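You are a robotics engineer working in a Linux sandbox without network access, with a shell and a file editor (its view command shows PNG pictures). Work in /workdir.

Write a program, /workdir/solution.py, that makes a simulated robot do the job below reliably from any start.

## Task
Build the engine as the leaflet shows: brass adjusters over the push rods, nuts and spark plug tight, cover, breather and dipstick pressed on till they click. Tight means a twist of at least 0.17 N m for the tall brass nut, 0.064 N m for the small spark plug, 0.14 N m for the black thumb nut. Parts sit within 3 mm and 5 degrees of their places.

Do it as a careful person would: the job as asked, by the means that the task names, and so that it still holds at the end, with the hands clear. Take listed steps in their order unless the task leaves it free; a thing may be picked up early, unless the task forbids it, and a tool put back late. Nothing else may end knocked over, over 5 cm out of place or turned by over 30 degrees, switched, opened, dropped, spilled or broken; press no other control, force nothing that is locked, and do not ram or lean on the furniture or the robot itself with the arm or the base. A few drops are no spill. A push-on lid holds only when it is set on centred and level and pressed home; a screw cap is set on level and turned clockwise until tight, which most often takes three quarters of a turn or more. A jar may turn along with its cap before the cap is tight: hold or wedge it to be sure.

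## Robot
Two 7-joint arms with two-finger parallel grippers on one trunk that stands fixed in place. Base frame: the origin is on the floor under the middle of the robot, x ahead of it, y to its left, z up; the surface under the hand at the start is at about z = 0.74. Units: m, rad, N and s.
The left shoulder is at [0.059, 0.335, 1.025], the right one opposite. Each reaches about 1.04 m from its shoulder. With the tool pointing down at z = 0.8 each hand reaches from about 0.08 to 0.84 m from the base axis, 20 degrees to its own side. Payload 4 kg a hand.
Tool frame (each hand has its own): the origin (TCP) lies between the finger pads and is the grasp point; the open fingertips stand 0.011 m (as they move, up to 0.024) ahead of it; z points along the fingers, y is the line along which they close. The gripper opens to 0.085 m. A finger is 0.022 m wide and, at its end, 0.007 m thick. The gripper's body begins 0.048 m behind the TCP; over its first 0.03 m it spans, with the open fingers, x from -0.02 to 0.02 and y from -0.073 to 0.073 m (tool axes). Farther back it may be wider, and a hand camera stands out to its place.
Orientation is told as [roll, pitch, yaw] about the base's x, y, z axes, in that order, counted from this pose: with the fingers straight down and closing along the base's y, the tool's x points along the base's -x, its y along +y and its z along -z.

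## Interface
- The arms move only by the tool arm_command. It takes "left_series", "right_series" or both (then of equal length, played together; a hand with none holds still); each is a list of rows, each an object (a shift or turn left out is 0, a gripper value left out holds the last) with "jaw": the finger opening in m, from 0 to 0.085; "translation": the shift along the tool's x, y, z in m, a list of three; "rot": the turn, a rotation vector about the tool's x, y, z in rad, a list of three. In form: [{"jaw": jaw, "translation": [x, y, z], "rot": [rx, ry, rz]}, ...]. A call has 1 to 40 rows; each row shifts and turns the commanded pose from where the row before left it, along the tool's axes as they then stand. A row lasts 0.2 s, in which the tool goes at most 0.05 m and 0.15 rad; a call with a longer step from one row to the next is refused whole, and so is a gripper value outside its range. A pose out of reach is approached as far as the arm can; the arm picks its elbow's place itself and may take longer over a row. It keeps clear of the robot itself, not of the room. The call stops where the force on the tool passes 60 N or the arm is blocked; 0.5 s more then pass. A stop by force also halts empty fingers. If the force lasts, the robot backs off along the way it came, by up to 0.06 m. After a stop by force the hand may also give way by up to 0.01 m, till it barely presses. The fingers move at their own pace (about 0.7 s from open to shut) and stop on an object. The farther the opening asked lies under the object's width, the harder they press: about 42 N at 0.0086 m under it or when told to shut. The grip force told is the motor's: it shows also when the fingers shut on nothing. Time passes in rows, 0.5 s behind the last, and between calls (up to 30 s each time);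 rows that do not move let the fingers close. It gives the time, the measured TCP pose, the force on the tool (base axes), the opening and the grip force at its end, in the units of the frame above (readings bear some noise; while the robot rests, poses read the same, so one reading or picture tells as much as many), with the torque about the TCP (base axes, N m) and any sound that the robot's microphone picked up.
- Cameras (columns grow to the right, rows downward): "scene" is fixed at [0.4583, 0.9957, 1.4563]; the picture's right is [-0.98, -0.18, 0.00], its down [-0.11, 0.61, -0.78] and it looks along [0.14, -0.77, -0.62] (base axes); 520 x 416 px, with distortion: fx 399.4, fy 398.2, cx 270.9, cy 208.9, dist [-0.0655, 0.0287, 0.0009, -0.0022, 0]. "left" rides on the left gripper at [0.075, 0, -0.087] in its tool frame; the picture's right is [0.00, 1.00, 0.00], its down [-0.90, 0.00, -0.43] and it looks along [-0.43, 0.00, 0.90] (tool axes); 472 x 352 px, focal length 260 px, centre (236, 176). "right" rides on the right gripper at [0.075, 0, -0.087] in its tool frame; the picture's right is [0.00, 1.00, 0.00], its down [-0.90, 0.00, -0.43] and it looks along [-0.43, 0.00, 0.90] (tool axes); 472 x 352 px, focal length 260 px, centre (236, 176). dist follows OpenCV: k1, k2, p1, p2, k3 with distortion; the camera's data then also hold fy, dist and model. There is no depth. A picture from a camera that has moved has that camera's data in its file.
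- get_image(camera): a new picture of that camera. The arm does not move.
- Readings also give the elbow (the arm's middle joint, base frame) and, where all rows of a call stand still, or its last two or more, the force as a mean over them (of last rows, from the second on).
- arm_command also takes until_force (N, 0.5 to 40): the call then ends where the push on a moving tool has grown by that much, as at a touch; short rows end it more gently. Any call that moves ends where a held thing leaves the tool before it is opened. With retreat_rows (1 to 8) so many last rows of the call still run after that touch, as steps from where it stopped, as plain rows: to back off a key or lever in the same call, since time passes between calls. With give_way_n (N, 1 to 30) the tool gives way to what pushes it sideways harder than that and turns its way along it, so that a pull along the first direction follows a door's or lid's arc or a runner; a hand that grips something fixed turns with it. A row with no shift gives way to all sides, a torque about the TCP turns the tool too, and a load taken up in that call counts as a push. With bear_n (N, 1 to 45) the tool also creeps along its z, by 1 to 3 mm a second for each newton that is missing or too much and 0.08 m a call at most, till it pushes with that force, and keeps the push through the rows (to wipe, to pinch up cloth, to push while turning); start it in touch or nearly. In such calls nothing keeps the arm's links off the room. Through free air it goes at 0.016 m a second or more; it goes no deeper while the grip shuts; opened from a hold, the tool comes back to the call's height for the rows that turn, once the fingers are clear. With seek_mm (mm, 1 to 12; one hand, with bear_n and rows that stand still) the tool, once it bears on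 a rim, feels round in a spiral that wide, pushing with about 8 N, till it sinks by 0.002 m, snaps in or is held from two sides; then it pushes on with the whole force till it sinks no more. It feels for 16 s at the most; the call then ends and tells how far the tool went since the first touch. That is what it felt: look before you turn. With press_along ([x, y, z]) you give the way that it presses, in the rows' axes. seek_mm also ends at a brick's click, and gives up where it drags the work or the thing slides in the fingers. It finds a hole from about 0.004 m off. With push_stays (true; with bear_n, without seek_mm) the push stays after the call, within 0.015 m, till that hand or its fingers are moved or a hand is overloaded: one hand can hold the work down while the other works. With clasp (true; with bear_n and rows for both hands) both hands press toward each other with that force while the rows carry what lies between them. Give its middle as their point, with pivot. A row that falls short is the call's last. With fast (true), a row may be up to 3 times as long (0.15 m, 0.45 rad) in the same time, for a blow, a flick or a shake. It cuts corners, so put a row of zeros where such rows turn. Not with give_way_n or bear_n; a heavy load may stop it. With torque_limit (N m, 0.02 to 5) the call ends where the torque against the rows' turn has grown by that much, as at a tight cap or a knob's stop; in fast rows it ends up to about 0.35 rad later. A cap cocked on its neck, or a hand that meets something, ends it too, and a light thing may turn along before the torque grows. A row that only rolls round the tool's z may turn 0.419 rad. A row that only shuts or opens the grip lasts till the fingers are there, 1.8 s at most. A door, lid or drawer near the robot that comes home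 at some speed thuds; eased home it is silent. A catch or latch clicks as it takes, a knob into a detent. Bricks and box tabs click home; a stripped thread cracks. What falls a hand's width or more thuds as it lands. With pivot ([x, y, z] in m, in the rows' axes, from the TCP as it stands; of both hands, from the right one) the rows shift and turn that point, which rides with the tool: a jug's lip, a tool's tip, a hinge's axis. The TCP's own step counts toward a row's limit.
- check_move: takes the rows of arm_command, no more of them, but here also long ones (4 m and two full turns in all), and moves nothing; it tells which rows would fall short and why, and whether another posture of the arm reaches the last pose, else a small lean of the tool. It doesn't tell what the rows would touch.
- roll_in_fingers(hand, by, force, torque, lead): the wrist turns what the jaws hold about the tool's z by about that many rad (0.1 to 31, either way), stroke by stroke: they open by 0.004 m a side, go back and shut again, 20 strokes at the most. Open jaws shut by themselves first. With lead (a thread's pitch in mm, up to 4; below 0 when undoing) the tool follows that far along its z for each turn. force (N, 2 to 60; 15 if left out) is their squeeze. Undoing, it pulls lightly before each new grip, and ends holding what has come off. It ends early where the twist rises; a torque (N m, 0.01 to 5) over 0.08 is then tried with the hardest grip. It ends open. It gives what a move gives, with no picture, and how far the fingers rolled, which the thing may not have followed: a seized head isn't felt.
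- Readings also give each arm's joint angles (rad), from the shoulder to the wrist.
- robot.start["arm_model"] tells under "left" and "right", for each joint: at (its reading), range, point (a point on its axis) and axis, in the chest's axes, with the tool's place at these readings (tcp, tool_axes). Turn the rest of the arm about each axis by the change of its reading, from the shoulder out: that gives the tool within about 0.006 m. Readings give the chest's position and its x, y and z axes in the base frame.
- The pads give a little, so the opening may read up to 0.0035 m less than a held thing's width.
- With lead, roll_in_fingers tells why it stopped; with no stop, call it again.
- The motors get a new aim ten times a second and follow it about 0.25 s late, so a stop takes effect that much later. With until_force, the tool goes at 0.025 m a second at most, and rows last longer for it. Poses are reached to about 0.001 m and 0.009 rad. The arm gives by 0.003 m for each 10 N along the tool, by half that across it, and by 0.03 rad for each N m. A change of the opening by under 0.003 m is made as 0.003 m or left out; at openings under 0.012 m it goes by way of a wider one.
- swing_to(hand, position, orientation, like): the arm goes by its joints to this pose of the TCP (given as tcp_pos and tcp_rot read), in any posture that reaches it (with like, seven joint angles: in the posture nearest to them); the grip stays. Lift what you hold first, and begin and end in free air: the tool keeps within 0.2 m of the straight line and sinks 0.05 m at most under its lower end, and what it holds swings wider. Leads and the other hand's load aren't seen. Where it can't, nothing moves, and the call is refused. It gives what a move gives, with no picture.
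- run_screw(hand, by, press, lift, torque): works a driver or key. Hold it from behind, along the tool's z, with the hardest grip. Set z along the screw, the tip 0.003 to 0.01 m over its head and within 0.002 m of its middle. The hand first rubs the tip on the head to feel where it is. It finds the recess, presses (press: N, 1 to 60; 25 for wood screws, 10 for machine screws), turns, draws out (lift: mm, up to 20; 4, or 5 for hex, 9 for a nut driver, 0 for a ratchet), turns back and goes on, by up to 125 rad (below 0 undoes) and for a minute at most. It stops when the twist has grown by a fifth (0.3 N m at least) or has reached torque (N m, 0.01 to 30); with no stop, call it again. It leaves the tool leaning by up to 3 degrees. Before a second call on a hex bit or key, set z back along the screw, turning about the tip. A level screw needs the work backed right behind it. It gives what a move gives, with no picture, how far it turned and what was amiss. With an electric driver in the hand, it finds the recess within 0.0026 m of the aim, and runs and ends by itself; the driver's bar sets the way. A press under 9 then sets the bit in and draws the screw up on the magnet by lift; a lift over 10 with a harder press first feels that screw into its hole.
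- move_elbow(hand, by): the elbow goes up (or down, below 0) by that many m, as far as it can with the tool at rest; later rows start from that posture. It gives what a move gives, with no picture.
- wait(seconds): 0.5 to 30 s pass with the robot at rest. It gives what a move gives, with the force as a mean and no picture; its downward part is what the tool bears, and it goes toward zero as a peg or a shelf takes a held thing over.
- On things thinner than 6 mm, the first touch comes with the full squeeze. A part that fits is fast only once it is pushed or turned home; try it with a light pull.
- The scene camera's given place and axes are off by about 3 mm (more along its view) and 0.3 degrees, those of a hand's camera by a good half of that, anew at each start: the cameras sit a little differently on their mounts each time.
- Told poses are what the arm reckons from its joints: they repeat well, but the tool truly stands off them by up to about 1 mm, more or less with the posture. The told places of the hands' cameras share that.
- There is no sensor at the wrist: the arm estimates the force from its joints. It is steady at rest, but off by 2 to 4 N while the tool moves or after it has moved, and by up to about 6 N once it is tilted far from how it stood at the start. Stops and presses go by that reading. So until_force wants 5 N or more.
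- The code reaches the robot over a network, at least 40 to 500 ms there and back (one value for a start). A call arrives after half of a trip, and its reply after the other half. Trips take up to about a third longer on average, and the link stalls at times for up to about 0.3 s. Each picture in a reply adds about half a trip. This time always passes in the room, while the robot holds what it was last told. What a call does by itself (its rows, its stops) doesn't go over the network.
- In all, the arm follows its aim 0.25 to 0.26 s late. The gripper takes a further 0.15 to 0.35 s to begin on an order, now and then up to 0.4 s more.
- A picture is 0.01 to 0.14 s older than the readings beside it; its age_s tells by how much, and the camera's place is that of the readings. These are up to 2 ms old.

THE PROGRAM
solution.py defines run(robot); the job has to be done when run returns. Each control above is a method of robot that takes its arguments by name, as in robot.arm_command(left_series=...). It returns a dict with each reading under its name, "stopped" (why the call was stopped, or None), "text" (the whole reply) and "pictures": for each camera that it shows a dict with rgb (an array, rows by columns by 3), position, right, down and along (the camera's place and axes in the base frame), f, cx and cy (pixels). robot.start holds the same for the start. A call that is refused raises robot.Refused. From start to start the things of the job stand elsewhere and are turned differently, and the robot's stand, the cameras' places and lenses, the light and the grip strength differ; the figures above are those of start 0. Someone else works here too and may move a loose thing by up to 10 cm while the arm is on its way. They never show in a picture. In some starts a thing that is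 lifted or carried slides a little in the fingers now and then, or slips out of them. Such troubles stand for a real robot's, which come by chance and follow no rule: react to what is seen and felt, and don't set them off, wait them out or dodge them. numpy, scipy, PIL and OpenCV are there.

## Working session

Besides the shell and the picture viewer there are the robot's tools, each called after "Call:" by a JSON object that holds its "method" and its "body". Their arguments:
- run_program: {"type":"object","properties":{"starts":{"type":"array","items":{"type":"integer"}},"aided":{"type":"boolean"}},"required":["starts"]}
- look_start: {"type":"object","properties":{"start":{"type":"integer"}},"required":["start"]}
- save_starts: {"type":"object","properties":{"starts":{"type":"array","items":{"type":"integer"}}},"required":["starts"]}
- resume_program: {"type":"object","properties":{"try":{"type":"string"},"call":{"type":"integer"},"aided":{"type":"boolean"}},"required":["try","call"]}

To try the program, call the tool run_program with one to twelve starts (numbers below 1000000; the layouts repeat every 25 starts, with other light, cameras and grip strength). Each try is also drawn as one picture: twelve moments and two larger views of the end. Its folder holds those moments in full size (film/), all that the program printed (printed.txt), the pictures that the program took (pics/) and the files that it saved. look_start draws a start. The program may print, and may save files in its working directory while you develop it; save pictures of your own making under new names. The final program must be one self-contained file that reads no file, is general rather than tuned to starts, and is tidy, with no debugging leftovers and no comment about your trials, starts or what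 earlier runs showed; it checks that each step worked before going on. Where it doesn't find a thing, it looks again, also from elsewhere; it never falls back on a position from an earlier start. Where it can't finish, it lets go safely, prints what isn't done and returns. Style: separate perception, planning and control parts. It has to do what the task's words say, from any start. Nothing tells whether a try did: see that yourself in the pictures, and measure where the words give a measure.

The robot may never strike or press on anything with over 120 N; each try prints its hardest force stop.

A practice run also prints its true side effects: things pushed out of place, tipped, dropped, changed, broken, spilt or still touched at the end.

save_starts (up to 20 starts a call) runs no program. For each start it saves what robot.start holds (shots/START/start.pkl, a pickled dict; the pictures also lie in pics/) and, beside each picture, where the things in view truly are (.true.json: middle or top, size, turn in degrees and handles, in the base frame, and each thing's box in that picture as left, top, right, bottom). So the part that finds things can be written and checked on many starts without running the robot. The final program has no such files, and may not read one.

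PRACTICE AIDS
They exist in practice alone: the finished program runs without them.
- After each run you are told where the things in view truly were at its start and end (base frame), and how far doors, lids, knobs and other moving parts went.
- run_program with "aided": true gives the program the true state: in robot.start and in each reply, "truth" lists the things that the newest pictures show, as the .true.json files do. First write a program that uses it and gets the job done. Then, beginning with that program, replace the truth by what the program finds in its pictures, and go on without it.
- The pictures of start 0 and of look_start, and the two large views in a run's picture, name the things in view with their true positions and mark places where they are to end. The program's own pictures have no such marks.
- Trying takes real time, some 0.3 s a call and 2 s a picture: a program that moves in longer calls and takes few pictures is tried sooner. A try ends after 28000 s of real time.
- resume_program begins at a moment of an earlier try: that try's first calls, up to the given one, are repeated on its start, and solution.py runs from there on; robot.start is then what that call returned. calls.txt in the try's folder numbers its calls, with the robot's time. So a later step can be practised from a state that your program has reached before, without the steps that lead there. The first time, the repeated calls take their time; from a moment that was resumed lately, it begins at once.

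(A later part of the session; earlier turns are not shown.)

```bash
cd /workdir && cat src/55_planning*
```

```text
# --- Room for the gripper ---

@lru_cache(maxsize=None)
def gripper_points(opening_mm):
    """Points over the pads, and over the rest of the gripper; its back is left out."""
    def spread(solids, spacing):
        samples = [solid.face_samples(spacing * MM) for solid in solids]
        return np.vstack([points[normals[:, 2] > -0.5] for points, normals in samples])
    pads = [solid for solid in fingers(opening_mm).solids if solid.corners[:, 2].max() > 0]
    links = [solid for solid in fingers(opening_mm).solids if solid not in pads]
    return spread(pads, 3), np.vstack([spread(links, 7), spread(HAND_BODY, 12)])


def whole_gripper(opening):
    return np.vstack(gripper_points(round(opening / MM)))


class Room:
    """Grades the room that the gripper has between things: 0 none, 1 tight, 2 fair, 3 ample."""

    PLAYS = np.array([0, 5, 9, 14]) * MM
    COSTS = np.array([math.inf, 2.5, 0.7, 0])

    def __init__(self, things):
        self.tight, self.fair, self.ample = (HeightMap(things, margin * MM) for margin in (1, 4, 8))

    def _points(self, width):
        """The gripper as it is just before it closes on this width, but reaching as deep as after."""
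        opening = width + self.PLAYS[1]
        return [points + UP * (fingertip(width) - fingertip(opening))
                for points in gripper_points(round(opening / MM))]

    def grades(self, tools, width):
        pads, rest = self._points(width)
        grades = np.zeros(len(tools), int)
        for grade, (for_pads, for_rest, headroom) in enumerate(
                ((self.tight, self.fair, 3), (self.fair, self.ample, 3), (self.ample, self.ample, 12))):
            for heights, points, least in ((for_pads, pads, 0.4), (for_rest, rest, headroom)):
                left = np.flatnonzero(grades == grade)
                grades[left[heights.clearance(tools[left], points) < least * MM]] -= 10
            grades[grades == grade] += 1
        return grades % 10

    def headroom(self, tool, width):
        """How far the gripper can go down from this pose."""
        pads, rest = self._points(width)
        return min(self.tight.clearance(tool, pads)[0], self.fair.clearance(tool, rest)[0] - 2 * MM)


# --- Which hand takes a part how, and where to ---

APPROACH, SHORT_APPROACH = 0.07, 0.035  # the straight way down to a part, and back up


@dataclass
class Grip:
    """A part's pose, the same turned by its symmetry to suit a hold, and the opening to come and go with."""
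    resting: np.ndarray
    place: np.ndarray
    opening: float


@dataclass
class Leg:
    """One carry of a thing, to its seat if final, or else to a spot on the mat."""
    thing: Thing
    hand: "Hand"
    hold: Hold
    take: Grip
    leave: Grip
    final: bool
    cost: float


class Grips:
    """The best grip on a part at each of some poses, for each hand and each of the holds."""

    def __init__(self, part, holds, places, room, hands, tilt_cost=0.5):
        self.holds, self.hold_costs = holds, np.array([hold.cost for hold in holds])
        turns = np.array([turn(z=2 * math.pi * k / part.symmetry) for k in range(part.symmetry)])
        self.places = np.array(places)[:, None] @ turns
        tools = self.places[:, :, None] @ np.array([hold.tool for hold in self.holds])
        usable = (np.abs(tools[..., 2, 1]) < 0.1) & (tools[..., 2, 2] < 0.05)
        costs = np.full((len(hands), *usable.shape), math.inf)
        for hand, table in zip(hands, costs):
            table[usable] = hand_costs(hand, tools[usable]) + tilt_cost * tilt_costs(tools[usable])
        widths = np.broadcast_to([hold.width for hold in self.holds], usable.shape)
        self.grades = np.zeros(usable.shape, int)
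        for width in {hold.width for hold in self.holds}:
            chosen = np.isfinite(costs).any(0) & (widths == width)
            self.grades[chosen] = room.grades(tools[chosen], width)
        costs = np.moveaxis(costs + Room.COSTS[self.grades], 0, 2)
        self.turns, self.costs = costs.argmin(1), costs.min(1)

    def grip(self, place, hand, hold):
        best = self.turns[place, hand, hold]
        play = min(Room.PLAYS[self.grades[place, best, hold]], self.holds[hold].play)
        return Grip(self.places[place, 0], self.places[place, best], self.holds[hold].width + play)


def tilt_costs(tools):
    """Steep fingers are better, and so is a steep view."""
    fingers_tilt = np.arccos(np.clip(-tools[:, 2, 2], -1, 1))
    camera_tilt = np.arccos(np.clip(-tools[:, 2, :3] @ CAMERA_MOUNT[:3, 2], -1, 1))
    return (fingers_tilt / (40 * DEG)) ** 2 + (camera_tilt / (60 * DEG)) ** 2


def hand_costs(hand, tools, approach=APPROACH):
    """What it costs the hand to come down to each pose: strain, turning, and earlier failures there."""
    ease = np.minimum(hand.kinematics.ease(tools), hand.kinematics.ease(raised(tools, approach)))
    costs = np.where(ease > 0.05, 3 * (1 - ease) ** 2, math.inf) + 0.1 * angles_to(tools, hand.aim)
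    for failed in hand.failures:
        near = np.linalg.norm(tools[:, :3, 3] - failed[:3, 3], axis=1) < 0.03
        costs += 2 * (near & (angles_to(tools, failed) < 0.4))
    return costs


def angles_to(frames, other):
    return np.arccos(np.clip((np.sum(frames[:, :3, :3] * other[:3, :3], (1, 2)) - 1) / 2, -1, 1))


def free_spots(things, count=3):
    """Clear places on the mat, apart from each other, that both arms can get to."""
    handy = np.array([0.44, 0.0, TABLE])
    spots = handy + grid((0.12, 0.34), 0.02)
    room = np.min([thing.distance(spots + UP * 5 * MM) for thing in things], 0)
    worth = np.minimum(room, 0.09) - 0.1 * np.linalg.norm(spots - handy, axis=1)
    chosen = []
    for _ in range(count):
        chosen.append(spots[worth.argmax()])
        worth[np.linalg.norm(spots - chosen[-1], axis=1) < 0.12] = -1
    return chosen


def rough_holds(thing):
    """Holds across the thing as it lies, from any side, good enough for shifting it."""
    points, found = apply(thing.pose, thing.shape.skin) - thing.middle, []
    for yaw in np.arange(24) * 15:
        along, across = (points @ turn(z=yaw * DEG)[:3, :2]).T
        low, high = np.percentile(across[np.abs(along) < 12 * MM], (0, 100))
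        width = 3 * math.ceil((high - low) / (3 * MM))
        centre = apply(turn(z=yaw * DEG), [0, (low + high) / 2, 0]) + thing.middle
        for pitch, lift in itertools.product(either_way(0, 15, 30, 45), (1.5, 7.5)):
            depth = (-points[:, 2].min() / MM - lift - 11 * abs(math.sin(pitch * DEG))) / math.cos(pitch * DEG)
            if depth > -2 and width < 78:
                hold, = holds(centre / MM, width, ((0, min(depth, 10)),), (yaw,), (pitch,))
                found.append(Hold(inverse(thing.pose) @ hold.tool, apply(inverse(thing.pose), centre),
                                  hold.width, hold.play, 0.1 * lift, rough=True))
    return found


class Router:
    """Plans how a part gets to its seat: in one carry, or with new grips at spots on the mat."""

    REGRIP = 2.5

    def __init__(self, bench, hands):
        self.bench, self.hands = bench, hands

    def leg(self, thing, goal):
        """The first leg of the cheapest way for the thing to the goal, or None."""
        part, things = thing.shape, self.bench.things(without=thing)
        room = Room([other for other in things if part not in GASKETS or other.shape is not GASKET_REST])
        taking = Grips(part, HOLDS[part], [thing.pose], room, self.hands)
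        if np.isinf(taking.costs.min()):
            return None
        seating = Grips(part, HOLDS[part], [goal], room, self.hands, tilt_cost=1.0)
        direct = self._cheapest(thing, taking, seating, final=True)
        if part in GASKETS or direct and direct.cost < taking.costs.min() + seating.costs.min() + self.REGRIP:
            return direct
        resting = Grips(part, HOLDS[part], self._places(part, part.steady_rests, things), room, self.hands)
        onward = seating.costs[0]
        for _ in range(3):
            remaining = (resting.costs + resting.hold_costs + onward).min((1, 2)) + self.REGRIP
            onward = np.minimum(onward, (resting.costs + remaining[:, None, None]).min(0))
        indirect = self._cheapest(thing, taking, resting, remaining[:, None, None])
        return min(filter(None, (direct, indirect)), key=lambda leg: leg.cost, default=None)

    def leg_aside(self, thing):
        """A leg that takes the thing, lying as it does, to a clear spot, or None."""
        part, room = thing.shape, Room(self.bench.things(without=thing))
        rest = min(part.rests, key=lambda rest: np.linalg.norm(rest[2, :3] - thing.pose[2, :3]))
        places = self._places(part, [rest], self.bench.things())
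        for choice in filter(None, (HOLDS[part], rough_holds(thing))) if part not in GASKETS else ():
            leg = self._cheapest(thing, Grips(part, choice, [thing.pose], room, self.hands),
                                 Grips(part, choice, places, room, self.hands))
            if leg:
                return leg
        return None

    def obstacles(self, thing):
        """The loose things that keep the gripper from its best grip on the thing, the worst first."""
        grips = Grips(thing.shape, HOLDS[thing.shape], [thing.pose], Room(self.bench.fixed), self.hands)
        _, hand, hold = np.unravel_index((grips.costs + grips.hold_costs).argmin(), grips.costs.shape)
        grip = grips.grip(0, hand, hold)
        gripper = apply(grip.place @ grips.holds[hold].tool, whole_gripper(grip.opening))
        gaps = {other: other.distance(gripper).min() for other in self.bench.loose if other is not thing}
        return sorted((other for other in gaps if gaps[other] < 0.015), key=gaps.get)

    @staticmethod
    def _places(part, rests, things):
        return [shift(*spot) @ turn(z=yaw) @ rest for spot in free_spots(things) for rest in rests
                for yaw in np.arange(12 if part.can_turn(rest) else 1) * math.pi / 6]

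    def _cheapest(self, thing, taking, leaving, remaining=0.0, final=False):
        costs = taking.costs + taking.hold_costs + leaving.costs + remaining
        place, hand, hold = np.unravel_index(costs.argmin(), costs.shape)
        if np.isinf(costs.min()):
            return None
        return Leg(thing, self.hands[hand], taking.holds[hold], taking.grip(0, hand, hold),
                   leaving.grip(place, hand, hold), final, costs.min())


def upright_tools(point):
    """Poses with the fingers straight down at this point, all round."""
    return np.array([tool_pose(point, yaw) for yaw in np.arange(24) * math.pi / 12])


def screwing_grip(thing, seat, room, hands):
    """A hand, a pose and an opening for turning the thing, with room all round down to its seat."""
    options = []
    for hold in filter(lambda hold: np.allclose(hold.tool[:2, 2:], 0), HOLDS[thing.shape]):
        tools = upright_tools(thing.pose[:3, 3] + hold.tool[:3, 3])
        lowest = raised(tools, seat[2, 3] - thing.pose[2, 3] - 1.5 * MM)
        crowding = 5 * np.mean(room.grades(lowest, hold.width + 7 * MM) == 0)
        for hand in hands:
            costs = hand_costs(hand, tools, SHORT_APPROACH) + 0.5 * np.abs(hand.kinematics.solve(tools)[0][:, 6])
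            options.append((costs.min() + hold.cost + 4 * crowding, hand, tools[costs.argmin()], hold.width + 10 * MM))
    return best_option(options, f"turn the {thing.shape.name}")


def pressing_pose(thing, room, hands):
    """A hand and a pose with its closed fingertips on the middle of the thing's top."""
    top = thing.pose[:3, 3] + UP * thing.shape.hull[:, 2].max()
    tools = upright_tools(top + UP * fingertip(0))
    crowding = Room.COSTS[room.grades(raised(tools, -5 * MM), 0)]
    costs = [hand_costs(hand, tools, SHORT_APPROACH) + crowding for hand in hands]
    return best_option([(cost.min(), hand, tools[cost.argmin()]) for hand, cost in zip(hands, costs)],
                       f"press on the {thing.shape.name}")


def best_option(options, purpose):
    cost, *choice = min(options, key=lambda option: option[0])
    if np.isinf(cost):
        raise Trouble(f"no hand has room to {purpose}")
    return choice


# --- Where to look from, and how to get there ---

TRAVEL_FLOOR, TRAVEL_MARGIN = TABLE + 0.06, 0.015


def viewpoint(hands, things, screens, target, distance, yaw, slant):
    """A hand and a pose, clear of the things, that show the target past the screens: from about
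    this far, with about this yaw of the tool and this angle of the view from the vertical."""
    wishes = np.array(list(itertools.product(np.arange(-12, 12) * 15 * DEG, np.array([-30, -15, 0, 15, 30, 45]) * DEG,
                                             (1, 1.25, 1.5))))
    tools = []
    for turned, slanted, stretch in wishes:
        facing = tool_pose((0, 0, 0), yaw + turned, 25 * DEG - slanted)
        tools.append(shift(*target - apply(facing @ CAMERA_MOUNT, [0, 0, distance * stretch])) @ facing)
    tools = np.array(tools)
    costs = 0.6 * np.abs(wishes[:, 0]) + 3 * np.abs(wishes[:, 1] - slant) + 3 * (wishes[:, 2] - 1)
    heights = HeightMap(things, TRAVEL_MARGIN)
    costs[heights.clearance(tools, whole_gripper(FULLY_OPEN)[::3]) < TRAVEL_MARGIN] = math.inf
    eyes = (tools @ CAMERA_MOUNT)[:, :3, 3]
    hidden = np.zeros(len(eyes), bool)
    for screen in filter(lambda screen: screen.distance(target) > MM, screens):
        hidden |= screen.hides(eyes, target)
    costs += 5 * hidden
    totals = [costs + hand_costs(hand, tools, approach=0) for hand in hands]
    return best_option([(total.min(), hand, tools[total.argmin()]) for hand, total in zip(hands, totals)], "look")


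def taut(heights):
    """The lowest line over the heights that nowhere sags."""
    corners = []
    for k, height in enumerate(heights):
        while len(corners) > 1 and np.interp(corners[-1], (corners[-2], k),
                                             (heights[corners[-2]], height)) >= heights[corners[-1]]:
            corners.pop()
        corners.append(k)
    return np.interp(np.arange(len(heights)), corners, heights[corners])


def ways_over(hand, goal, heights, points):
    """Ways that take these points of the tool's frame up, over the heights and down to the goal:
    first those that come easily to the arm, the plainest of them first."""
    direct = hand.kinematics.way(hand.aim, hand.joints[6], [goal], 0.03)
    halfway = direct[len(direct) // 2]
    detours = [pose(frame[:3, 3] + share * (hand.kinematics.handy - frame[:3, 3]) * [1, 1, 0], frame[:3, :3])
               for share in (0.4, 1) for frame in (halfway, hand.aim, goal)]
    awkward = []
    for targets in [[goal]] + [[detour, goal] for detour in detours]:
        poses = np.array([hand.aim] + hand.kinematics.way(hand.aim, hand.joints[6], targets, 0.03))
        lifts = ndimage.maximum_filter1d(np.maximum(TRAVEL_MARGIN - heights.clearance(poses, points), 0), 3)
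        poses[:, 2, 3] = taut(poses[:, 2, 3] + lifts)
        corners = [hand.aim, *poses, goal]
        way = [step for start, end in zip(corners, corners[1:]) for step in glide(start, end)]
        ease = hand.kinematics.ease(poses, roll_matters=False).min()
        if ease > 0:
            yield way
        else:
            awkward.append((ease, way))
    yield from (way for _, way in sorted(awkward, key=lambda pair: -pair[0]))


# --- Where to feel for a hole ---

class HoleHunt:
    """The chances of where a hole is, near the tool pose centre, as taps keep missing it."""

    CAPTURE, CHAMFER = 0.55 * MM, 1.4 * MM

    def __init__(self, centre):
        across = unit(centre[:3, 1] * [1, 1, 0])
        offsets = grid((4 * MM, 4 * MM), 0.1 * MM)
        self.spots = (centre[:3, 3] + offsets @ np.array([across, np.cross(UP, across), UP]))[:, :2]
        self.beside = (centre[:3, 3] + 3 * MM * across)[:2]
        spread = np.sum((offsets[:, :2] / (0.7 * MM, 0.9 * MM)) ** 2, 1)
        self.chances = (1 + spread / 4) ** -3

    def miss(self, spot, depth):
        """A tap came to stand this deep under the rim; it sinks a little where the hole is near."""
        distances = np.linalg.norm(self.spots - spot, axis=1)
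        if depth > -MM:
            self.chances *= 1 - 0.85 * np.exp(-(distances / self.CAPTURE) ** 4)
        if depth > self.CHAMFER / 2:
            self.chances *= 0.3 + np.exp(-(distances / (self.CAPTURE + self.CHAMFER)) ** 4)

    def next_try(self):
        side = round(math.sqrt(len(self.chances)))
        return self.spots[ndimage.gaussian_filter(self.chances.reshape(side, side), 5).argmax()]
```

```bash
cd /workdir && cat src/70_control*
```

```text
# =============================================================================
# Control: one arm with its gripper and camera.
# =============================================================================

def rows_through(poses):
    """The rows that take the tool from the first of the poses through the others."""
    steps = [inverse(before) @ after for before, after in zip(poses, poses[1:])]
    return [{"translation": step[:3, 3].tolist(), "rot": rotation_vector(step).tolist()} for step in steps]


class Hand:
    """Moves one tool through poses of the base frame and keeps its latest readings."""

    ROWS_PER_CALL = 40
    SQUEEZE = 10 * MM
    TOUCH = 5  # N

    def __init__(self, robot, side, sounds):
        self.robot, self.side, self.sounds = robot, side, sounds
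        self.kinematics, self.camera = Kinematics(robot.start, side), Camera()
        self.load, self.jaw = None, FULLY_OPEN
        self.failures = []  # poses at which this hand did not succeed
        self.read(robot.start)

    def call(self, control, **arguments):
        try:
            reply = getattr(self.robot, control)(**arguments)
        except self.robot.Refused as refusal:
            raise Trouble(f"{control} was refused: {refusal}") from refusal
        self.sounds.append(str(reply.get("heard", "")))
        return reply

    def read(self, reply):
        def reading(name):
            return np.array(reply[f"{self.side}_{name}"], float)
        facing = Rotation.from_euler("xyz", reading("tcp_rot")).as_matrix()
        self.pose = self.aim = pose(reading("tcp_pos"), facing) @ FINGERS_DOWN
        self.opening = float(reading("grip_width"))
        self.joints = reading("joint angles")
        self.stopped = reply.get("stopped") or ""
        if self.load and ("left the tool" in self.stopped or self.opening < self.jaw + MM):
            load, self.load = self.load, None
            raise Trouble(f"the {load.shape.name} slipped out", apply(self.pose, load.middle))

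    @property
    def height(self):
        return self.pose[2, 3]

    def shot(self):
        return self.call("get_image", camera=self.side)["pictures"][self.side]

    def picture(self):
        return self.camera.picture(self.shot(), self.opening)

    # --- Moves ---

    def send(self, poses, jaw=None, **options):
        """One call through these poses. True if it ran to its end and the tool followed."""
        rows = rows_through([self.aim, *poses])
        if jaw is not None:
            rows[0]["jaw"] = self.jaw = float(np.clip(jaw, 0, FULLY_OPEN))
        self.read(self.call("arm_command", **{f"{self.side}_series": rows}, **options))
        distance, angle = gap(poses[-1], self.pose)
        followed = not self.stopped and distance < 3.5 * MM and angle < 0.05
        if followed:  # the arm lands with some scatter, so its readings count only in part
            self.aim = glide(poses[-1], self.pose, distance / 1.5 + 1e-9, math.inf)[0]
        return followed

    def can_follow(self, poses):
        chosen = np.linspace(len(poses) - 1, 0, min(len(poses), self.ROWS_PER_CALL)).round().astype(int)[::-1]
        rows = rows_through([self.aim, *(poses[k] for k in chosen)])
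        return "fall short" not in self.call("check_move", **{f"{self.side}_series": rows})["text"]

    def follow(self, poses, jaw=None):
        """Goes through free air along these poses and comes to rest at the last."""
        poses = np.array([*poses, poses[-1]])
        for batch in np.array_split(poses, math.ceil(len(poses) / self.ROWS_PER_CALL)):
            if not self.send(batch, jaw):
                distance, angle = gap(batch[-1], self.pose)
                if self.stopped or distance > 15 * MM or angle > 0.1:
                    self.failures.append(poses[-1])
                    raise Trouble(f"the {self.side} arm fell short: {self.stopped or 'out of reach'}")
                self.send(glide(self.aim, batch[-1]) + [batch[-1]])
            jaw = None

    def move(self, target):
        self.follow(glide(self.aim, target, 0.015))

    def rise(self, height=APPROACH):
        """Goes straight up, as far as the arm can."""
        top = raised(self.aim, height)
        self.send(glide(self.aim, top, 0.012) + [top])

    def lower(self, target, step=1.25 * MM, force=TOUCH):
        """Goes down to the target, or until it touches something. True if it got there."""
        for _ in range(12):
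            poses, before = glide(self.aim, target, step), self.height
            if self.send(poses[:self.ROWS_PER_CALL], until_force=force):
                if len(poses) <= self.ROWS_PER_CALL:
                    return True
            elif self.height > before - MM:  # a stop that a second push gets past was no touch
                break
        return False

    def lift_elbow(self):
        sag = self.kinematics.elbow_sag(self.pose, self.joints)
        if sag > 0.035:
            self.read(self.call("move_elbow", hand=self.side, by=min(sag - 0.005, 0.3)))

    def swing_home(self):
        """Goes, high over the things, to its parking place and into its usual posture."""
        home = raised(self.kinematics.parking, 0.03)
        if self.height < home[2, 3]:
            self.rise(home[2, 3] - self.height)
        if self.height < home[2, 3] - 0.02:
            raise Trouble(f"the {self.side} arm cannot get clear")
        facing = Rotation.from_matrix((home @ FINGERS_DOWN)[:3, :3]).as_euler("xyz")
        self.read(self.call("swing_to", hand=self.side, position=home[:3, 3].tolist(), orientation=facing.tolist(),
                            like=self.kinematics.solve(home)[0][0].tolist()))

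    # --- Gripping ---

    def grasp(self, part, hold, tool):
        """Comes down on the part, for which the tool should stand at this pose, and grips it.
        Fingertips that have to graze the mat feel for it."""
        grazing = apply(tool, whole_gripper(hold.width))[:, 2].min() < TABLE + MM
        self.lower(raised(tool, 8 * MM), step=4 * MM, force=8)
        self.lower(raised(tool, -2 * MM * grazing), step=MM if grazing else 2 * MM)
        if self.height > tool[2, 3] + 2.5 * MM:
            raise Trouble(f"the fingers met something at the {part.name}", tool[:3, 3])
        self.send([self.aim], jaw=0 if hold.rough else hold.width - self.SQUEEZE)
        if self.opening < 3 * MM or not hold.rough and abs(self.opening - hold.width) > 2 * MM:
            raise Trouble(f"the fingers did not close on the {part.name} as they should", tool[:3, 3])
        error = inverse(self.pose) @ tool
        slack = shift(error[0, 3], 0, error[2, 3]) @ turn(y=rotation_vector(error)[1])
        held = slack @ inverse(hold.tool)
        self.load = Load(part, held, apply(held, hold.point), -self.pose[2, :3])

    def release(self, opening):
        """Opens the fingers and takes them straight up."""
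        self.load = None
        self.send([self.aim], jaw=opening)
        self.rise()

    # --- Fitting by feel ---

    def ease_in(self, mouth, bottom, push):
        """Takes the load down from the pose where its way in begins to the height bottom,
        and by up to push beyond it. Where it comes down on a rim, it feels for the hole."""
        self.move(at_height(mouth, self.aim[2, 3]))
        self.lower(raised(mouth, 2 * MM), step=2.5 * MM)
        centre = mouth
        for _ in range(3):
            self.lower(at_height(centre, bottom - push))
            well_inside = self.height < min(mouth[2, 3] - 8 * MM, bottom + 8 * MM)
            if self.height < bottom + 2.5 * MM or well_inside:
                return
            rim, entry = self._feel_for_hole(centre)
            if abs(rim - centre[2, 3]) < 6 * MM:
                bottom += rim - centre[2, 3]
            centre = pose([*entry, -1], mouth[:3, :3])
        raise Trouble(f"the {self.load.shape.name} does not go down")

    def _feel_for_hole(self, centre, taps=30):
        """Taps round the centre until the load sinks. Gives the rim's height and where it sank."""
        hunt, first = HoleHunt(centre), self.pose[:3, 3]
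        self._tap(centre, hunt.beside, first[2])
        rim = max(self.height, first[2])
        hunt.miss(first[:2], rim - first[2])
        for _ in range(taps):
            self._tap(centre, hunt.next_try(), rim)
            if self.height < rim - 3 * MM:
                return rim, self.pose[:2, 3]
            hunt.miss(self.pose[:2, 3], rim - self.height)
        raise Trouble(f"the {self.load.shape.name} finds no way in")

    def _tap(self, facing, spot, rim):
        above = pose([*spot, rim + 2.5 * MM], facing[:3, :3])
        lifted_off = at_height(self.aim, above[2, 3])
        self.send(glide(self.aim, lifted_off) + glide(lifted_off, above) + [above])
        self.send(glide(self.aim, at_height(above, rim - 4.5 * MM), MM), until_force=self.TOUCH)

    # --- Fastening ---

    def screw(self, torque):
        """Turns what is between the fingers clockwise until the twist has risen to the torque
        twice running. Gives how far it turned, and whether it did rise so."""
        turned, stalls = 0.0, 0
        for _ in range(6):
            reply = self.call("roll_in_fingers", hand=self.side, by=2 if stalls else 15,
                              lead=THREAD_PITCH / MM, torque=torque)
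            self.read(reply)
            turned += float(reply.get("fingers rolled", 0))
            stalls = stalls + 1 if "rose to the torque" in reply["text"] else 0
            if stalls == 2 or "hold nothing" in reply["text"]:
                break
        return turned, stalls == 2

    def heard_click(self):
        return any(word in sound for sound in self.sounds for word in ("snap", "click"))

    def press(self):
        """Presses ever harder on what is under the fingertips until it clicks, and backs off."""
        for force in (15, 25, 35, 45):
            if not self.heard_click():
                self.send([self.aim] * 5, bear_n=force)
        self.rise(0.08)
```

```bash
cd /workdir && cat src/80_job*
```

```text
# =============================================================================
# The job: looking, fetching, fitting and fastening, step by step.
# =============================================================================

class Fitter:
    """Builds the engine with both hands, one at a time."""

    SURVEY = {"right": ((0.44, -0.15), (0.44, -0.42), (0.72, -0.42), (0.72, -0.15)),
              "left": ((0.44, 0.3), (0.44, 0.52), (0.7, 0.52), (0.72, 0.3), (0.72, 0.08), (0.44, 0.08))}
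    OUTLOOKS = ((180, 0), (90, 25), (270, 25))  # the tool's yaw and the slant of the view, in degrees
    CLOSE, NEARBY, OVERVIEW = 0.19, 0.3, 0.4  # distances to look from
    ROUNDS = 14  # at most, for one step

    def __init__(self, robot):
        self.sounds = []
        self.hands = [Hand(robot, side, self.sounds) for side in ("right", "left")]
        self.bench = Bench()
        self.router = Router(self.bench, self.hands)
        self.to_do = list(STEPS)
        self.outlooks = itertools.cycle(self.OUTLOOKS)
        self.hand, self.leg = self.hands[0], None  # the hand that moved last, and the last carry
        self.sought = Counter()  # what was still missing after the last survey
        self.screwed = Counter()  # how far each step's part has been turned

    def build(self):
        for hand in self.hands:
            with suppress(Trouble):
                hand.swing_home()
        self.get_acquainted()
        while self.to_do:
            self.fit(self.to_do[0])
            self.to_do.pop(0)

    def fit(self, step):
        """Carries out one step. Each round begins with a look at how the last one left things."""
        site, least = None, Bench.SURE
        for _ in range(self.ROUNDS):
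            try:
                self.put_back()
                if self.is_in_place(step, site, least) or (
                        not self.look_for(step.part, site) and self.is_in_place(step, site, Bench.DOUBTFUL)):
                    return self.fasten(step)
                site, least = self.carry(step), Bench.DOUBTFUL
            except Trouble as trouble:
                print(f"{step.part.name}: {trouble}")
                site, least = site if trouble.site is None else trouble.site, Bench.SURE
        raise Trouble(f"the {step.part.name} could not be fitted")

    def withdraw(self):
        """Puts down what is still held and takes both hands clear."""
        for action in (self.put_back, lambda: self.park(self.hands[0]), lambda: self.park(self.hands[1])):
            try:
                action()
            except Trouble as trouble:
                print(f"While withdrawing: {trouble}")

    # --- Getting about ---

    def obstacles(self):
        """The known things. A part that is unaccounted for may be standing over its seat."""
        things = self.bench.things()
        for step in self.to_do[:1] if self.leg and not self.leg.hand.load else ():
            if self.bench.missing()[step.part]:
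                things.append(Thing(step.part, raised(self.bench.seat(step), step.travel + step.way_in)))
        return things

    def travel(self, hand, goal, jaw=None):
        """Takes the hand over the things to the goal, once the other is out of the way."""
        for other in self.hands:
            if other is not hand:
                self.park(other)
        self.hand = hand
        self._fly(hand, goal, jaw)

    def park(self, hand):
        if gap(hand.aim, hand.kinematics.parking)[0] > 0.05:
            self._fly(hand, hand.kinematics.parking, None)

    def _fly(self, hand, goal, jaw):
        heights = HeightMap(self.obstacles(), TRAVEL_MARGIN, TRAVEL_FLOOR)
        points = [whole_gripper(opening)[::2] for opening in (hand.opening, jaw) if opening is not None]
        if hand.load:
            points.append(apply(hand.load.pose, some_of(hand.load.shape.skin, 600)))
        points = np.vstack(points)
        clearance = heights.clearance(hand.aim, points)[0]
        if clearance < 0:
            hand.rise(TRAVEL_MARGIN - clearance)
        for bring_into_posture in (hand.lift_elbow, hand.swing_home):
            bring_into_posture()
            way = next(filter(hand.can_follow, ways_over(hand, goal, heights, points)), None)
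            if way:
                return hand.follow(way, jaw)
        hand.failures.append(goal)
        raise Trouble(f"the {hand.side} arm finds no way there")

    # --- Looking ---

    def go_and_see(self, hands, target, distance, yaw, slant, of=None):
        """Brings one of the hands to where its camera shows the target, which may be part of a thing."""
        screens = self.bench.things(without=of)
        hand, tool = viewpoint(hands, self.obstacles(), screens, target, distance, yaw, slant)
        self.travel(hand, tool, FULLY_OPEN)
        return hand

    def survey(self):
        """Pictures of the whole bench, each time from another side. The first calibrate the cameras."""
        (yaw, slant), pictures = next(self.outlooks), []
        for hand in self.hands:
            shots, tools = [], []
            for x, y in self.SURVEY[hand.side]:
                with suppress(Trouble):
                    self.go_and_see([hand], np.array([x, y, TABLE]), self.OVERVIEW, yaw * DEG, slant * DEG)
                    shots.append(hand.shot())
                    tools.append(hand.pose)
            if shots and not hand.camera.calibrated:
                hand.camera.calibrate(shots, tools)
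            pictures += [hand.camera.picture(shot, FULLY_OPEN) for shot in shots]
        return pictures

    def get_acquainted(self):
        """Finds the things, and the engine's exact place."""
        for _ in self.OUTLOOKS:
            if self.bench.missing() or not self.bench.the(CRANKCASE):
                self.bench.search(self.survey())
        self.sought, engine = self.bench.missing(), self.bench.the(CRANKCASE)
        if not engine:
            raise Trouble("the crankcase is not to be seen")
        deck = apply(engine.pose, [0, 0, 0.1])
        self.bench.refine(engine, [self.go_and_see(self.hands, deck, 0.24, yaw * DEG, 30 * DEG, of=engine).picture()
                                   for yaw in (90, 180, 270)])

    def look_for(self, part, site):
        """Looks for what has gone missing: round the site, and then everywhere. True if it turned up."""
        pictures = []
        for yaw, slant in self.OUTLOOKS if site is not None else ():
            if self.bench.missing() - self.sought:
                spot = np.array([*site[:2], TABLE])
                pictures.append(self.go_and_see(self.hands, spot, self.NEARBY, yaw * DEG, slant * DEG).picture())
                self.take_stock(pictures, spot, (0.15, 0.15))
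        if self.bench.missing() - self.sought or not self.loose(part):
            self.take_stock(self.survey() + pictures, Bench.MIDDLE, Bench.SPANS)
        lost, self.sought = self.bench.missing() - self.sought, self.bench.missing()
        return not lost

    def take_stock(self, pictures, around, spans):
        """Forgets what the pictures no longer show, and searches them for what is missing."""
        bench = self.bench
        for thing in dict.fromkeys(thing for picture in pictures for thing in bench.in_view(picture)):
            best = View(pictures, bench.things(without=thing)).best_for(thing.shape, thing.pose).pictures
            if not bench.review(thing, best):
                bench.forget(thing)
        bench.search(pictures, around, spans)

    def loose(self, part):
        return [thing for thing in self.bench.loose if thing.shape is part]

    def study(self, leg):
        """Takes a close picture of the leg's thing, and corrects by it that thing and its neighbours."""
        thing, yaw = leg.thing, heading(leg.take.place @ leg.hold.tool)
        distance = self.CLOSE + thing.shape.radius / 2
        picture = self.go_and_see([leg.hand], thing.middle, distance, yaw, 15 * DEG, of=thing).picture()
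        self.confirm(thing, self.bench.review(thing, [picture], 10 * MM, either_way=True))
        for other in self.bench.in_view(picture):
            if other is not thing and other.distance(thing.middle) < thing.shape.radius + 0.05:
                self.bench.review(other, [picture])
        return picture

    def confirm(self, thing, is_there):
        if not is_there:
            self.bench.forget(thing)
            raise Trouble(f"the {thing.shape.name} is not where it was", thing.middle)

    # --- Carrying ---

    def carry(self, step):
        """Makes one carry toward the step's seat. Gives the place where the thing was left."""
        goal = raised(self.bench.seat(step), step.travel + step.drop)
        rough = self.choose(step.part, goal)
        thing, close_up = rough.thing, self.study(rough)
        leg = thing.shape is step.part and self.router.leg(thing, goal) or self.router.leg_aside(thing)
        if not leg:
            raise Trouble(f"there is no room to grip the {thing.shape.name}")
        self.pick_up(leg, close_up)
        if leg.final:
            self.insert(leg, step)
        else:
            self.set_down(leg, leg.leave)
        return leg.leave.place[:3, 3]

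    def choose(self, part, goal):
        """The best leg for any part of this kind, or else one that takes it or a neighbour into the open."""
        legs = list(filter(None, (self.router.leg(thing, goal) for thing in self.loose(part))))
        if legs:
            return min(legs, key=lambda leg: leg.cost)
        for thing in self.loose(part):
            for other in (thing, *self.router.obstacles(thing)):
                leg = self.router.leg_aside(other)
                if leg:
                    return leg
        doubted = self.loose(part)
        for thing in doubted:
            self.bench.forget(thing)
        raise Trouble(f"no {part.name} is in sight and within reach", doubted[0].middle if doubted else goal[:3, 3])

    def pick_up(self, leg, close_up):
        hand, thing, planned = leg.hand, leg.thing, leg.thing.pose
        self.travel(hand, raised(leg.take.place @ leg.hold.tool, APPROACH), leg.take.opening)
        picture = hand.picture()
        if thing in self.bench.in_view(picture, share=0.6):
            is_there = self.bench.review(thing, [picture], 3 * MM, least=Bench.FAINT)
            self.confirm(thing, is_there and gap(planned, thing.pose)[0] < 5 * MM)
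            self.bench.refine(thing, [picture, close_up])
        leg.take.place = thing.pose @ inverse(planned) @ leg.take.place
        tool = leg.take.place @ leg.hold.tool
        hand.move(raised(tool, APPROACH - 0.01))
        self.bench.forget(thing)
        self.leg = leg
        try:
            hand.grasp(thing.shape, leg.hold, tool)
        except Trouble:
            hand.failures.append(tool)
            hand.release(leg.take.opening)
            raise
        hand.rise()

    def set_down(self, leg, grip):
        hand, thing = leg.hand, leg.thing
        tool = grip.place @ inverse(hand.load.pose)
        self.travel(hand, raised(tool, 0.04))
        hand.lower(raised(tool, -3 * MM), step=2 * MM)
        thing.pose = grip.resting
        self.bench.loose.append(thing)
        hand.release(grip.opening)

    def put_back(self):
        """Takes what is still in the fingers back to where it came from."""
        if self.leg and self.leg.hand.load:
            self.set_down(self.leg, self.leg.take)

    # --- Fitting ---

    def insert(self, leg, step):
        hand, part = leg.hand, step.part
        room = Room(self.bench.things())
        goal = raised(leg.leave.place, -step.drop)
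        hover = raised(goal, max(step.way_in, -room.tight.clearance(goal, part.skin)[0]) + 12 * MM)
        self.travel(hand, hover @ inverse(hand.load.pose))
        for _ in range(3):
            picture = self.check_load(leg)
            distance, angle = gap(hand.pose @ hand.load.pose, hover)
            if distance < 3 * MM and angle < 3 * DEG:
                break
            hand.move(hover @ inverse(hand.load.pose))
        drop = np.clip(MM - room.headroom(goal @ inverse(hand.load.pose), leg.hold.width), 0, step.drop)
        held = Thing(part, picture.gripper.pose @ hand.load.pose)
        tool = self.bench.drift(step.host, picture, [held]) @ goal @ inverse(hand.load.pose)
        self.sounds.clear()
        self.screwed[step] = 0
        try:
            hand.ease_in(raised(tool, step.way_in), tool[2, 3] + drop, push=0 if drop else 3 * MM)
        except Trouble:
            hand.failures.append(tool)
            raise
        hand.release(leg.leave.opening)

    def check_load(self, leg):
        """Takes a picture and learns from it how the load now sits in the fingers."""
        hand = leg.hand
        picture = hand.picture()
        sighting = sight_load(picture, hand.load)
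        if sighting.edges < 0.2 or abs(hand.opening - leg.hold.width) > 2.5 * MM:
            hand.failures.append(leg.take.place @ leg.hold.tool)
            raise Trouble(f"the {hand.load.shape.name} does not sit in the fingers as it should")
        hand.load.pose = sighting.pose
        return picture

    def is_in_place(self, step, site, least):
        """Whether a part that was let go at the site shows, with at least this score, on its seat or
        on its thread or catch. The hand looks from where it is, and at need from elsewhere."""
        part, seat, pictures = step.part, self.bench.seat(step), []
        if site is None or not self.bench.missing()[part] or math.dist(site[:2], seat[:2, 3]) > part.radius + 0.02:
            return False
        places = [raised(seat, height) for height in {0, step.travel / 2, step.travel}]
        top = apply(seat, UP * part.hull[:, 2].max())
        for turned in (0, 120, 120, 120):
            if turned:
                self.go_and_see(self.hands, top, self.CLOSE, heading(self.hand.aim) + turned * DEG, 25 * DEG)
            picture = self.hand.picture()
            if picture.shows(top[None]).all():
                picture.stand_at(inverse(self.bench.drift(step.host, picture, [Thing(part, seat)])) @ picture.camera)
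                pictures.append(picture)
                sighting = self.bench.sight_at(part, places, pictures)
                distance, angle = min(gap(sighting.pose, place) for place in places)
                if sighting.score > least and sighting.colours > 0.6 and distance < 4 * MM and angle < 5 * DEG:
                    return True
        return False

    # --- Fastening ---

    def fasten(self, step):
        seat = self.bench.seat(step)
        if step.torque:
            self.screw_on(step, seat)
        elif step.travel:
            self.press_on(step, seat)
        self.bench.fixed.append(Thing(step.part, seat))

    def come_over(self, hand, tool, opening, thing, host):
        """Brings the hand over its pose at the thing, and gives that pose as a picture corrects it."""
        self.travel(hand, raised(tool, SHORT_APPROACH), opening)
        tool = pose(apply(self.bench.drift(host, hand.picture(), [thing]), tool[:3, 3]), tool[:3, :3])
        hand.move(raised(tool, SHORT_APPROACH - 5 * MM))
        return tool

    def screw_on(self, step, seat):
        def travel_left():
            return max(step.travel - self.screwed[step] * THREAD_PITCH / (2 * math.pi), 0)
        thing = Thing(step.part, raised(seat, travel_left()))
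        hand, tool, opening = screwing_grip(thing, seat, Room(self.bench.things()), self.hands)
        hand.lower(self.come_over(hand, tool, opening, thing, step.host), step=2.5 * MM)
        turned, tight = hand.screw(step.torque)
        self.screwed[step] += turned
        hand.rise(SHORT_APPROACH)
        if not tight or travel_left() > 2 * MM:
            raise Trouble(f"the {step.part.name} did not go tight on its seat", seat[:3, 3])

    def press_on(self, step, seat):
        if not self.hand.heard_click():
            thing = Thing(step.part, raised(seat, step.travel))
            hand, tool = pressing_pose(thing, Room(self.bench.things()), self.hands)
            hand.lower(raised(self.come_over(hand, tool, 0.0, thing, step.host), -6 * MM))
            hand.press()
        if not self.hand.heard_click():
            raise Trouble(f"the {step.part.name} did not click", seat[:3, 3])


def run(robot):
    fitter = Fitter(robot)
    try:
        fitter.build()
    except Trouble as trouble:
        print(f"Stopped: {trouble}. Not done: {', '.join(step.part.name for step in fitter.to_do)}.")
    fitter.withdraw()
```

```bash
cd /workdir && ls dev runs && cat dev/show.py dev/data.py dev/t_load2.py /tmp/d.py dev/t_plan.py; cat dev/trace.py
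```

```text
dev:
ba.py
build.sh
cal_engine.py
crop.py
ctxhook.py
data.py
ed.py
ex1.py
ex10.py
ex11.py
ex12.py
ex13.py
ex14.py
ex15.py
ex16.py
ex17.py
ex2.py
ex3.py
ex4.py
ex5.py
ex6.py
ex7.py
ex8.py
ex9.py
exlib.py
hooks.py
meas.py
replay.py
show.py
t_detect.py
t_load.py
t_load2.py
t_plan.py
t_pre.py
t_route.py
t_show.py
t_slide.py
tools.py
trace.py
truthlib.py
util.py
vis.py

runs:
002_start1
003_start0
004_start0
005_start0
006_start0
007_start0
008_start0
009_start0
010_start0
011_start0
012_start25
012_start50
012_start75
014_start25
015_start25
016_start25
017_start25
018_start25
019_start25
020_start25
021_start25
022_start25
023_start25
024_start25
025_start25
026_start25
027_start25
028_start25
029_start25
030_start25
031_start25
032_start25
033_start100
033_start101
033_start102
033_start103
033_start104
033_start105
033_start106
033_start107
033_start108
033_start109
033_start110
033_start111
034_start25
035_start0
035_start102
035_start104
035_start106
036_start106
037_start0
037_start106
037_start107
037_start111
038_start0
038_start101
038_start106
038_start111
exec(open('/workdir/dev/data.py').read())
def tile(ims,cols=3,name='/tmp/s.png'):
    H=max(i.shape[0] for i in ims); W=max(i.shape[1] for i in ims)
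    pad=[cv2.copyMakeBorder(i,0,H-i.shape[0],0,W-i.shape[1],0) for i in ims]; pad+=[np.zeros((H,W,3),np.uint8)]*(-len(pad)%cols)
    cv2.imwrite(name,np.vstack([np.hstack(pad[k:k+cols]) for k in range(0,len(pad),cols)])[...,::-1])
def near(s,part,xy): return min((t for t in s.loose if t.shape is part),key=lambda t:np.linalg.norm(t.middle[:2]-xy))
def first_survey(d):
    """Fitter, pictures of the first survey of a traced run"""
    st,c=calls(d)
    class R: Refused=KeyError; start=st
    f=Fitter(R()); pics=[]; got={h.side:([],[]) for h in f.hands}; H={h.side:h for h in f.hands}; truth=[st.get('truth')]
    for n,k,o in c:
        if 'left_tcp_pos' in o and n!='get_image': [h.read(o) for h in f.hands]
        if n=='get_image':
            got[k['camera']][0].append(dec(o)['pictures'][k['camera']]); got[k['camera']][1].append(H[k['camera']].pose); truth.append(o.get('truth'))
            if sum(len(g[0]) for g in got.values())==10: break
    for h in f.hands: h.camera.calibrate(*got[h.side]); pics+=[h.camera.picture(s,.085) for s in got[h.side][0]]
    return f,pics,true_things(truth)
def zoom(s,part,P,z=3,n=400,dots=True,at=None):
    im=cv2.resize((255*(s.pic.rgb/255)**.8).astype(np.uint8),None,fx=z,fy=z,interpolation=cv2.INTER_CUBIC)
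    _,px,_=s.pic.outline(part,P)
    for u,v in (px+.5)*z-.5 if dots else (): cv2.circle(im,(round(u),round(v)),1,(255,0,0),-1)
    u,v=(s.pic.project(apply(P,part.middle if at is None else at))*z).astype(int); return cv2.getRectSubPix(im,(n,n),(int(u),int(v)))
def held(s): return s.pic.gripper.pose@s.load.pose
"""dataset of the pictures in traced runs, rebuilt with the current src"""
exec(open('/workdir/dev/replay.py').read()); loadsrc(globals()); exec(open('/workdir/dev/truthlib.py').read())
np.set_printoptions(suppress=True,precision=1,linewidth=200)
PARTS={p.name:p for p in Bench.SEARCH_ORDER}
class Shot:
    def __init__(s,d,x,o):
        s.d=d; s.__dict__.update(x); s.o=o; s.truth=o.get('truth') or []
        T=lambda l:[Thing(PARTS[n],P) for n,P in l or []]
        s.fixed,s.loose=T(s.fixed),T(s.loose); s.load=s.load and (Load(PARTS[s.load[0]],*s.load[1:]) if len(s.load)>2 else T([s.load])[0]); s.part=STEPS[s.step].part if s.step is not None else None
    @cached_property
    def pic(s):
        c=Camera(); c.__dict__.update(s.cam); return c.picture(dec(s.o)['pictures'][s.side],s.opening)
    def bench(s):
        b=Bench(); b.fixed,b.loose=list(s.fixed),list(s.loose); return b
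    def true(s,part,near):
        tr=[t for t in s.truth if any(k in t['name'] and v[0] is part for k,v in SH.items())]
        return min(tr,key=lambda t:np.linalg.norm(near-t['centre']),default=None)
def shots(d):
    st,c=calls(d); f=open(f'/workdir/runs/{d}/ctx.pkl','rb'); out={}
    while True:
        try: x=pickle.load(f)
        except EOFError: return out
        off=x['n']-1 if not out and c[x['n']-1:x['n']] and c[x['n']-1][0]=='get_image' else None
        out[x['n']]=Shot(d,x,c[x['n']-1-BASE.get(d,0)][2])
BASE={}
exec(open('/workdir/dev/show.py').read())
import os
rows=[]
for d in sys.argv[1:]:
    S=shots(d); prev=None
    for n,s in S.items():
        first=s.stack[0]=='check_load' and (prev is None or prev.stack[0]!='check_load'); prev=s
        if not first or not isinstance(s.load,Load): continue
        pic,load=s.pic,s.load; view,tool,part=View([pic]),pic.gripper.pose,load.shape
        t=s.true(part,apply(tool,load.middle)); err=(apply(tool,load.middle)-t['centre'])*1e3 if t else np.full(3,np.nan)
        slides=np.arange(-3,10)*MM; E=[];C=[];H=[]
        for down in (load.down,-tool[2,:3]):
            shifts=slides[:,None]*(tool[:3,:3]@unit(down*[1,0,1]))
            for a in np.arange(-15,16,3):
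                place=shift(*load.pinch)@turn(y=a*DEG)@shift(*-load.pinch)@load.pose
                e,c=view.scores(part,tool@place,shifts); E+=list(e);C+=list(c);H+=[(sl*1e3,a,*(sh*1e3)) for sl,sh in zip(slides,shifts)]
        rows.append((d,n,part.name,err,t and t['tilt'],np.array(E),np.array(C),np.array(H)))
pickle.dump(rows,open('/tmp/loadrows%s.pkl'%sys.argv[1],'wb'))
import pickle,numpy as np,sys
np.set_printoptions(suppress=True,precision=1,linewidth=200)
rows=sum((pickle.load(open('/tmp/loadrows%s.pkl'%k,'rb')) for k in ('037_start0','038_start0')),[]); print(len(rows))
w=float(sys.argv[1])
for d,n,name,err,tilt,E,C,H in rows:
    T=E+w*C-.008*abs(H[:,0])-9*abs(H[:,1]); near=(abs(H[:,0])<=0)&(H[:,1]==0); base=T[near].max(); k=np.argmax(np.where(near,-9,T))
    gain=T[k]-base
    if gain>.09 or np.linalg.norm(err)>2.3: print(d,n,name,'err',err,'tilt',tilt,'base e %.2f'%E[near].max(),'gain %.2f'%gain,'alt',H[k],'e %.2f'%E[k])
exec(open('/workdir/dev/crop.py').read()); exec(open('/workdir/dev/truthlib.py').read())
import time
np.set_printoptions(suppress=True,linewidth=200,precision=2)
class R: Refused=KeyError
def seen(s):
    st,v,truth=survey(s); r=R(); r.start=st; f=Fitter(r); pics=[]
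    for h in f.hands:
        vs=[o for o in v if o['side']==h.side]; h.camera.calibrate([o['pic'] for o in vs],[o['T'] for o in vs]); pics+=[h.camera.picture(o['pic'],.085) for o in vs]
    return f,pics,truth
def err(part,P,truth):
    tr=[Q for _,sh,Q in truth if sh is part]
    return min([(np.linalg.norm(apply(Q,part.middle)-apply(P,part.middle))*1e3,np.degrees(np.arccos(np.clip(Q[:3,2]@P[:3,2],-1,1)) if part.symmetry==ROUND else abs(wrap(yaw_of(Q)-yaw_of(P),2*np.pi/part.symmetry)))) for Q in tr]) if tr else None
if __name__=='__main__':
  for s in map(int,sys.argv[1:]):
    f,pics,truth=seen(s); t0=time.time(); f.bench.search(pics); out=[]
    for t in f.bench.things():
        e=err(t.shape,t.pose,truth); sc=View(pics,f.bench.things(t)).best_for(t.shape,t.pose).judge(t.shape,t.pose)
        if sc.score<.58 or e and (e[0]>3 or e[1]>8): out.append('%s %.2f/%.2f %s'%(t.shape.name,sc.edges,sc.colours,'%.0fmm %.0fdeg'%e if e else ''))
    print(s,'%.0fs'%(time.time()-t0),'missing',[p.name for p in f.bench.missing()],'|','; '.join(out),flush=True)
    pickle.dump([(t.shape.name,t.pose) for t in f.bench.things()],open(f'/tmp/bench{s}.pkl','wb'))


# ---------------- development trace (not part of the final program) ----------------
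import pickle as _pk, time as _tm, functools as _ft, traceback as _tb, os as _os
np.set_printoptions(suppress=True, linewidth=220, precision=1)
_LOG = open(globals().get('LOGFILE', 'log.txt'), 'w'); _S = {'n': 0, 't': 0, 'truth': [], 'depth': 0, 'f': None, 't0': _tm.time()}
exec(open('/workdir/dev/truthlib.py').read())
def _log(*a): print('%4d %5.0f %s' % (_S['n'], _S['t'], ' ' * _S['depth']) + ' '.join(map(str, a)), file=_LOG, flush=True)
def _p(T): return '[%.1f %.1f %.1f]' % tuple(T[:3, 3] * 1e3)
def _d(T): return _p(T) + '(%.1f %.1f %.1f)' % tuple(rotation_vector(T) / DEG)
def _tool(T): return _p(T) + '%d/%d' % (round(heading(T) / DEG), round(-math.degrees(math.atan2(-T[2, 0], -T[2, 2]))))
def _terr(part, P):
    tr = [t for t in _S['truth'] or [] if any(k in t['name'] and v[0] is part for k, v in SH.items())]
    if not tr: return ''
    m = apply(P, part.middle); t = min(tr, key=lambda t: np.linalg.norm(m - t['centre']))
    return 'T%s tilt %.0f/%.0f' % ((m - t['centre']) * 1e3, t['tilt'], math.degrees(math.acos(np.clip(P[2, 2], -1, 1))))
class _Rec:
    def __init__(s, r):
        s.r, s.start, s.Refused = r, r.start, getattr(r, 'Refused', Exception)
        s.f = open('calls.pkl', 'wb') if not globals().get('REPLAY') else None
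        if s.f: _pk.dump(r.start, s.f)
    def __getattr__(s, name):
        def call(**k):
            _S['n'] += 1
            if not globals().get('REPLAY') and (_S['n'] > 2500 or _tm.time() - _S['t0'] > globals().get('LIMIT', 3300)): raise RuntimeError('dev cap reached')
            try: o = getattr(s.r, name)(**k)
            except s.Refused as e:
                _log('REFUSED', name, e)
                if s.f: _pk.dump((name, k, {'refused': str(e)}), s.f)
                raise
            _S['t'] = o.get('t', _S['t']); _S['truth'] = o.get('truth', [])
            if s.f:
                oo = {**o, 'pictures': {c: {**p, 'rgb': cv2.imencode('.png', np.asarray(p['rgb']))[1]} for c, p in o.get('pictures', {}).items()}}
                _pk.dump((name, k, oo), s.f); s.f.flush()
            extra = [l[:200] for l in o['text'].split('\n') if not l.startswith(('left_', 'right_', 'chest', 't:')) and l.strip() and 'changed by as much' not in l and 'joints allow' not in l]
            for side in ('left', 'right'):
                if o.get(side + '_joint angles', [0, 1])[1] < .08 and side + '_series' in k: extra.append('%s q2 %.2f' % (side, o[side + '_joint angles'][1]))
            if name == 'move_elbow': extra.append('by %.2f' % k['by'])
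            if name != 'get_image' and extra and extra != ['every row is in reach']: _log('  !', name, extra)
            return o
        return call
def _wrap(cls, name, pre=None, post=None, deep=True):
    f = getattr(cls, name) if isinstance(cls, type) else cls[name]
    @_ft.wraps(f)
    def g(*a, **k):
        before = pre(*a, **k) if pre else None
        if isinstance(before, str): _log(name, before)
        _S['depth'] += deep
        try: r = f(*a, **k)
        except Trouble as e:
            if not getattr(e, 'logged', 0): _log('TROUBLE in', name, type(e).__name__, e); e.logged = 1
            raise
        finally: _S['depth'] -= deep
        txt = post(r, before, *a, **k) if post else None
        if txt: _log(name, '->', txt)
        return r
    setattr(cls, name, g) if isinstance(cls, type) else cls.__setitem__(name, g)
_PARTS = {p.name: p for p in Bench.SEARCH_ORDER}
def _save(f):
    if globals().get('REPLAY'): return
    ser = lambda ts: [(t.shape.name, t.pose) for t in ts]
    _pk.dump(dict(n=_S['n'], fixed=ser(f.bench.fixed), loose=ser(f.bench.loose), left=len(f.to_do), start=_S['start'],
                  cams=[h.camera.__dict__ for h in f.hands]), open('state%d.pkl' % (len(STEPS) - len(f.to_do)), 'wb'))
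def _leg(l): return l and '%s %s %s > %s %s c%.1f w%.0f p%.0f,%.0f' % (l.thing.shape.name, l.hand.side, _tool(l.take.place @ l.hold.tool), _tool(l.leave.place @ l.hold.tool), 'final' if l.final else 'aside', l.cost, l.hold.width * 1e3, (l.take.opening - l.hold.width) * 1e3, (l.leave.opening - l.hold.width) * 1e3)
exec(open('/workdir/dev/hooks.py').read())
_run = run
def run(robot):
    t0, c0 = _tm.time(), _tm.process_time()
    if globals().get('RESUME'):
        st = _pk.load(open(RESUME, 'rb')); o = robot.wait(seconds=.5); robot.start = {**st['start'], **o, 'arm_model': st['start']['arm_model']}; _S['n'] = st['n'] + 1
        def acquainted(f):
            f.bench.fixed, f.bench.loose = ([Thing(_PARTS[n], P) for n, P in st[k]] for k in ('fixed', 'loose'))
            f.to_do = f.to_do[len(STEPS) - st['left']:]
            for h, c in zip(f.hands, st['cams']): h.camera.__dict__.update(c)
        Fitter.build = lambda f: (acquainted(f), [(f.fit(f.to_do[0]), f.to_do.pop(0)) for _ in list(f.to_do)])
    _S['start'] = {k: v for k, v in robot.start.items() if k != 'pictures'}
    try: _run(_Rec(robot))
    except Exception:
        _log(_tb.format_exc()); print(_tb.format_exc()[-500:])
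        if globals().get('REPLAY'): raise
    _log('END real %.0f cpu %.0f' % (_tm.time() - t0, _tm.process_time() - c0))
```

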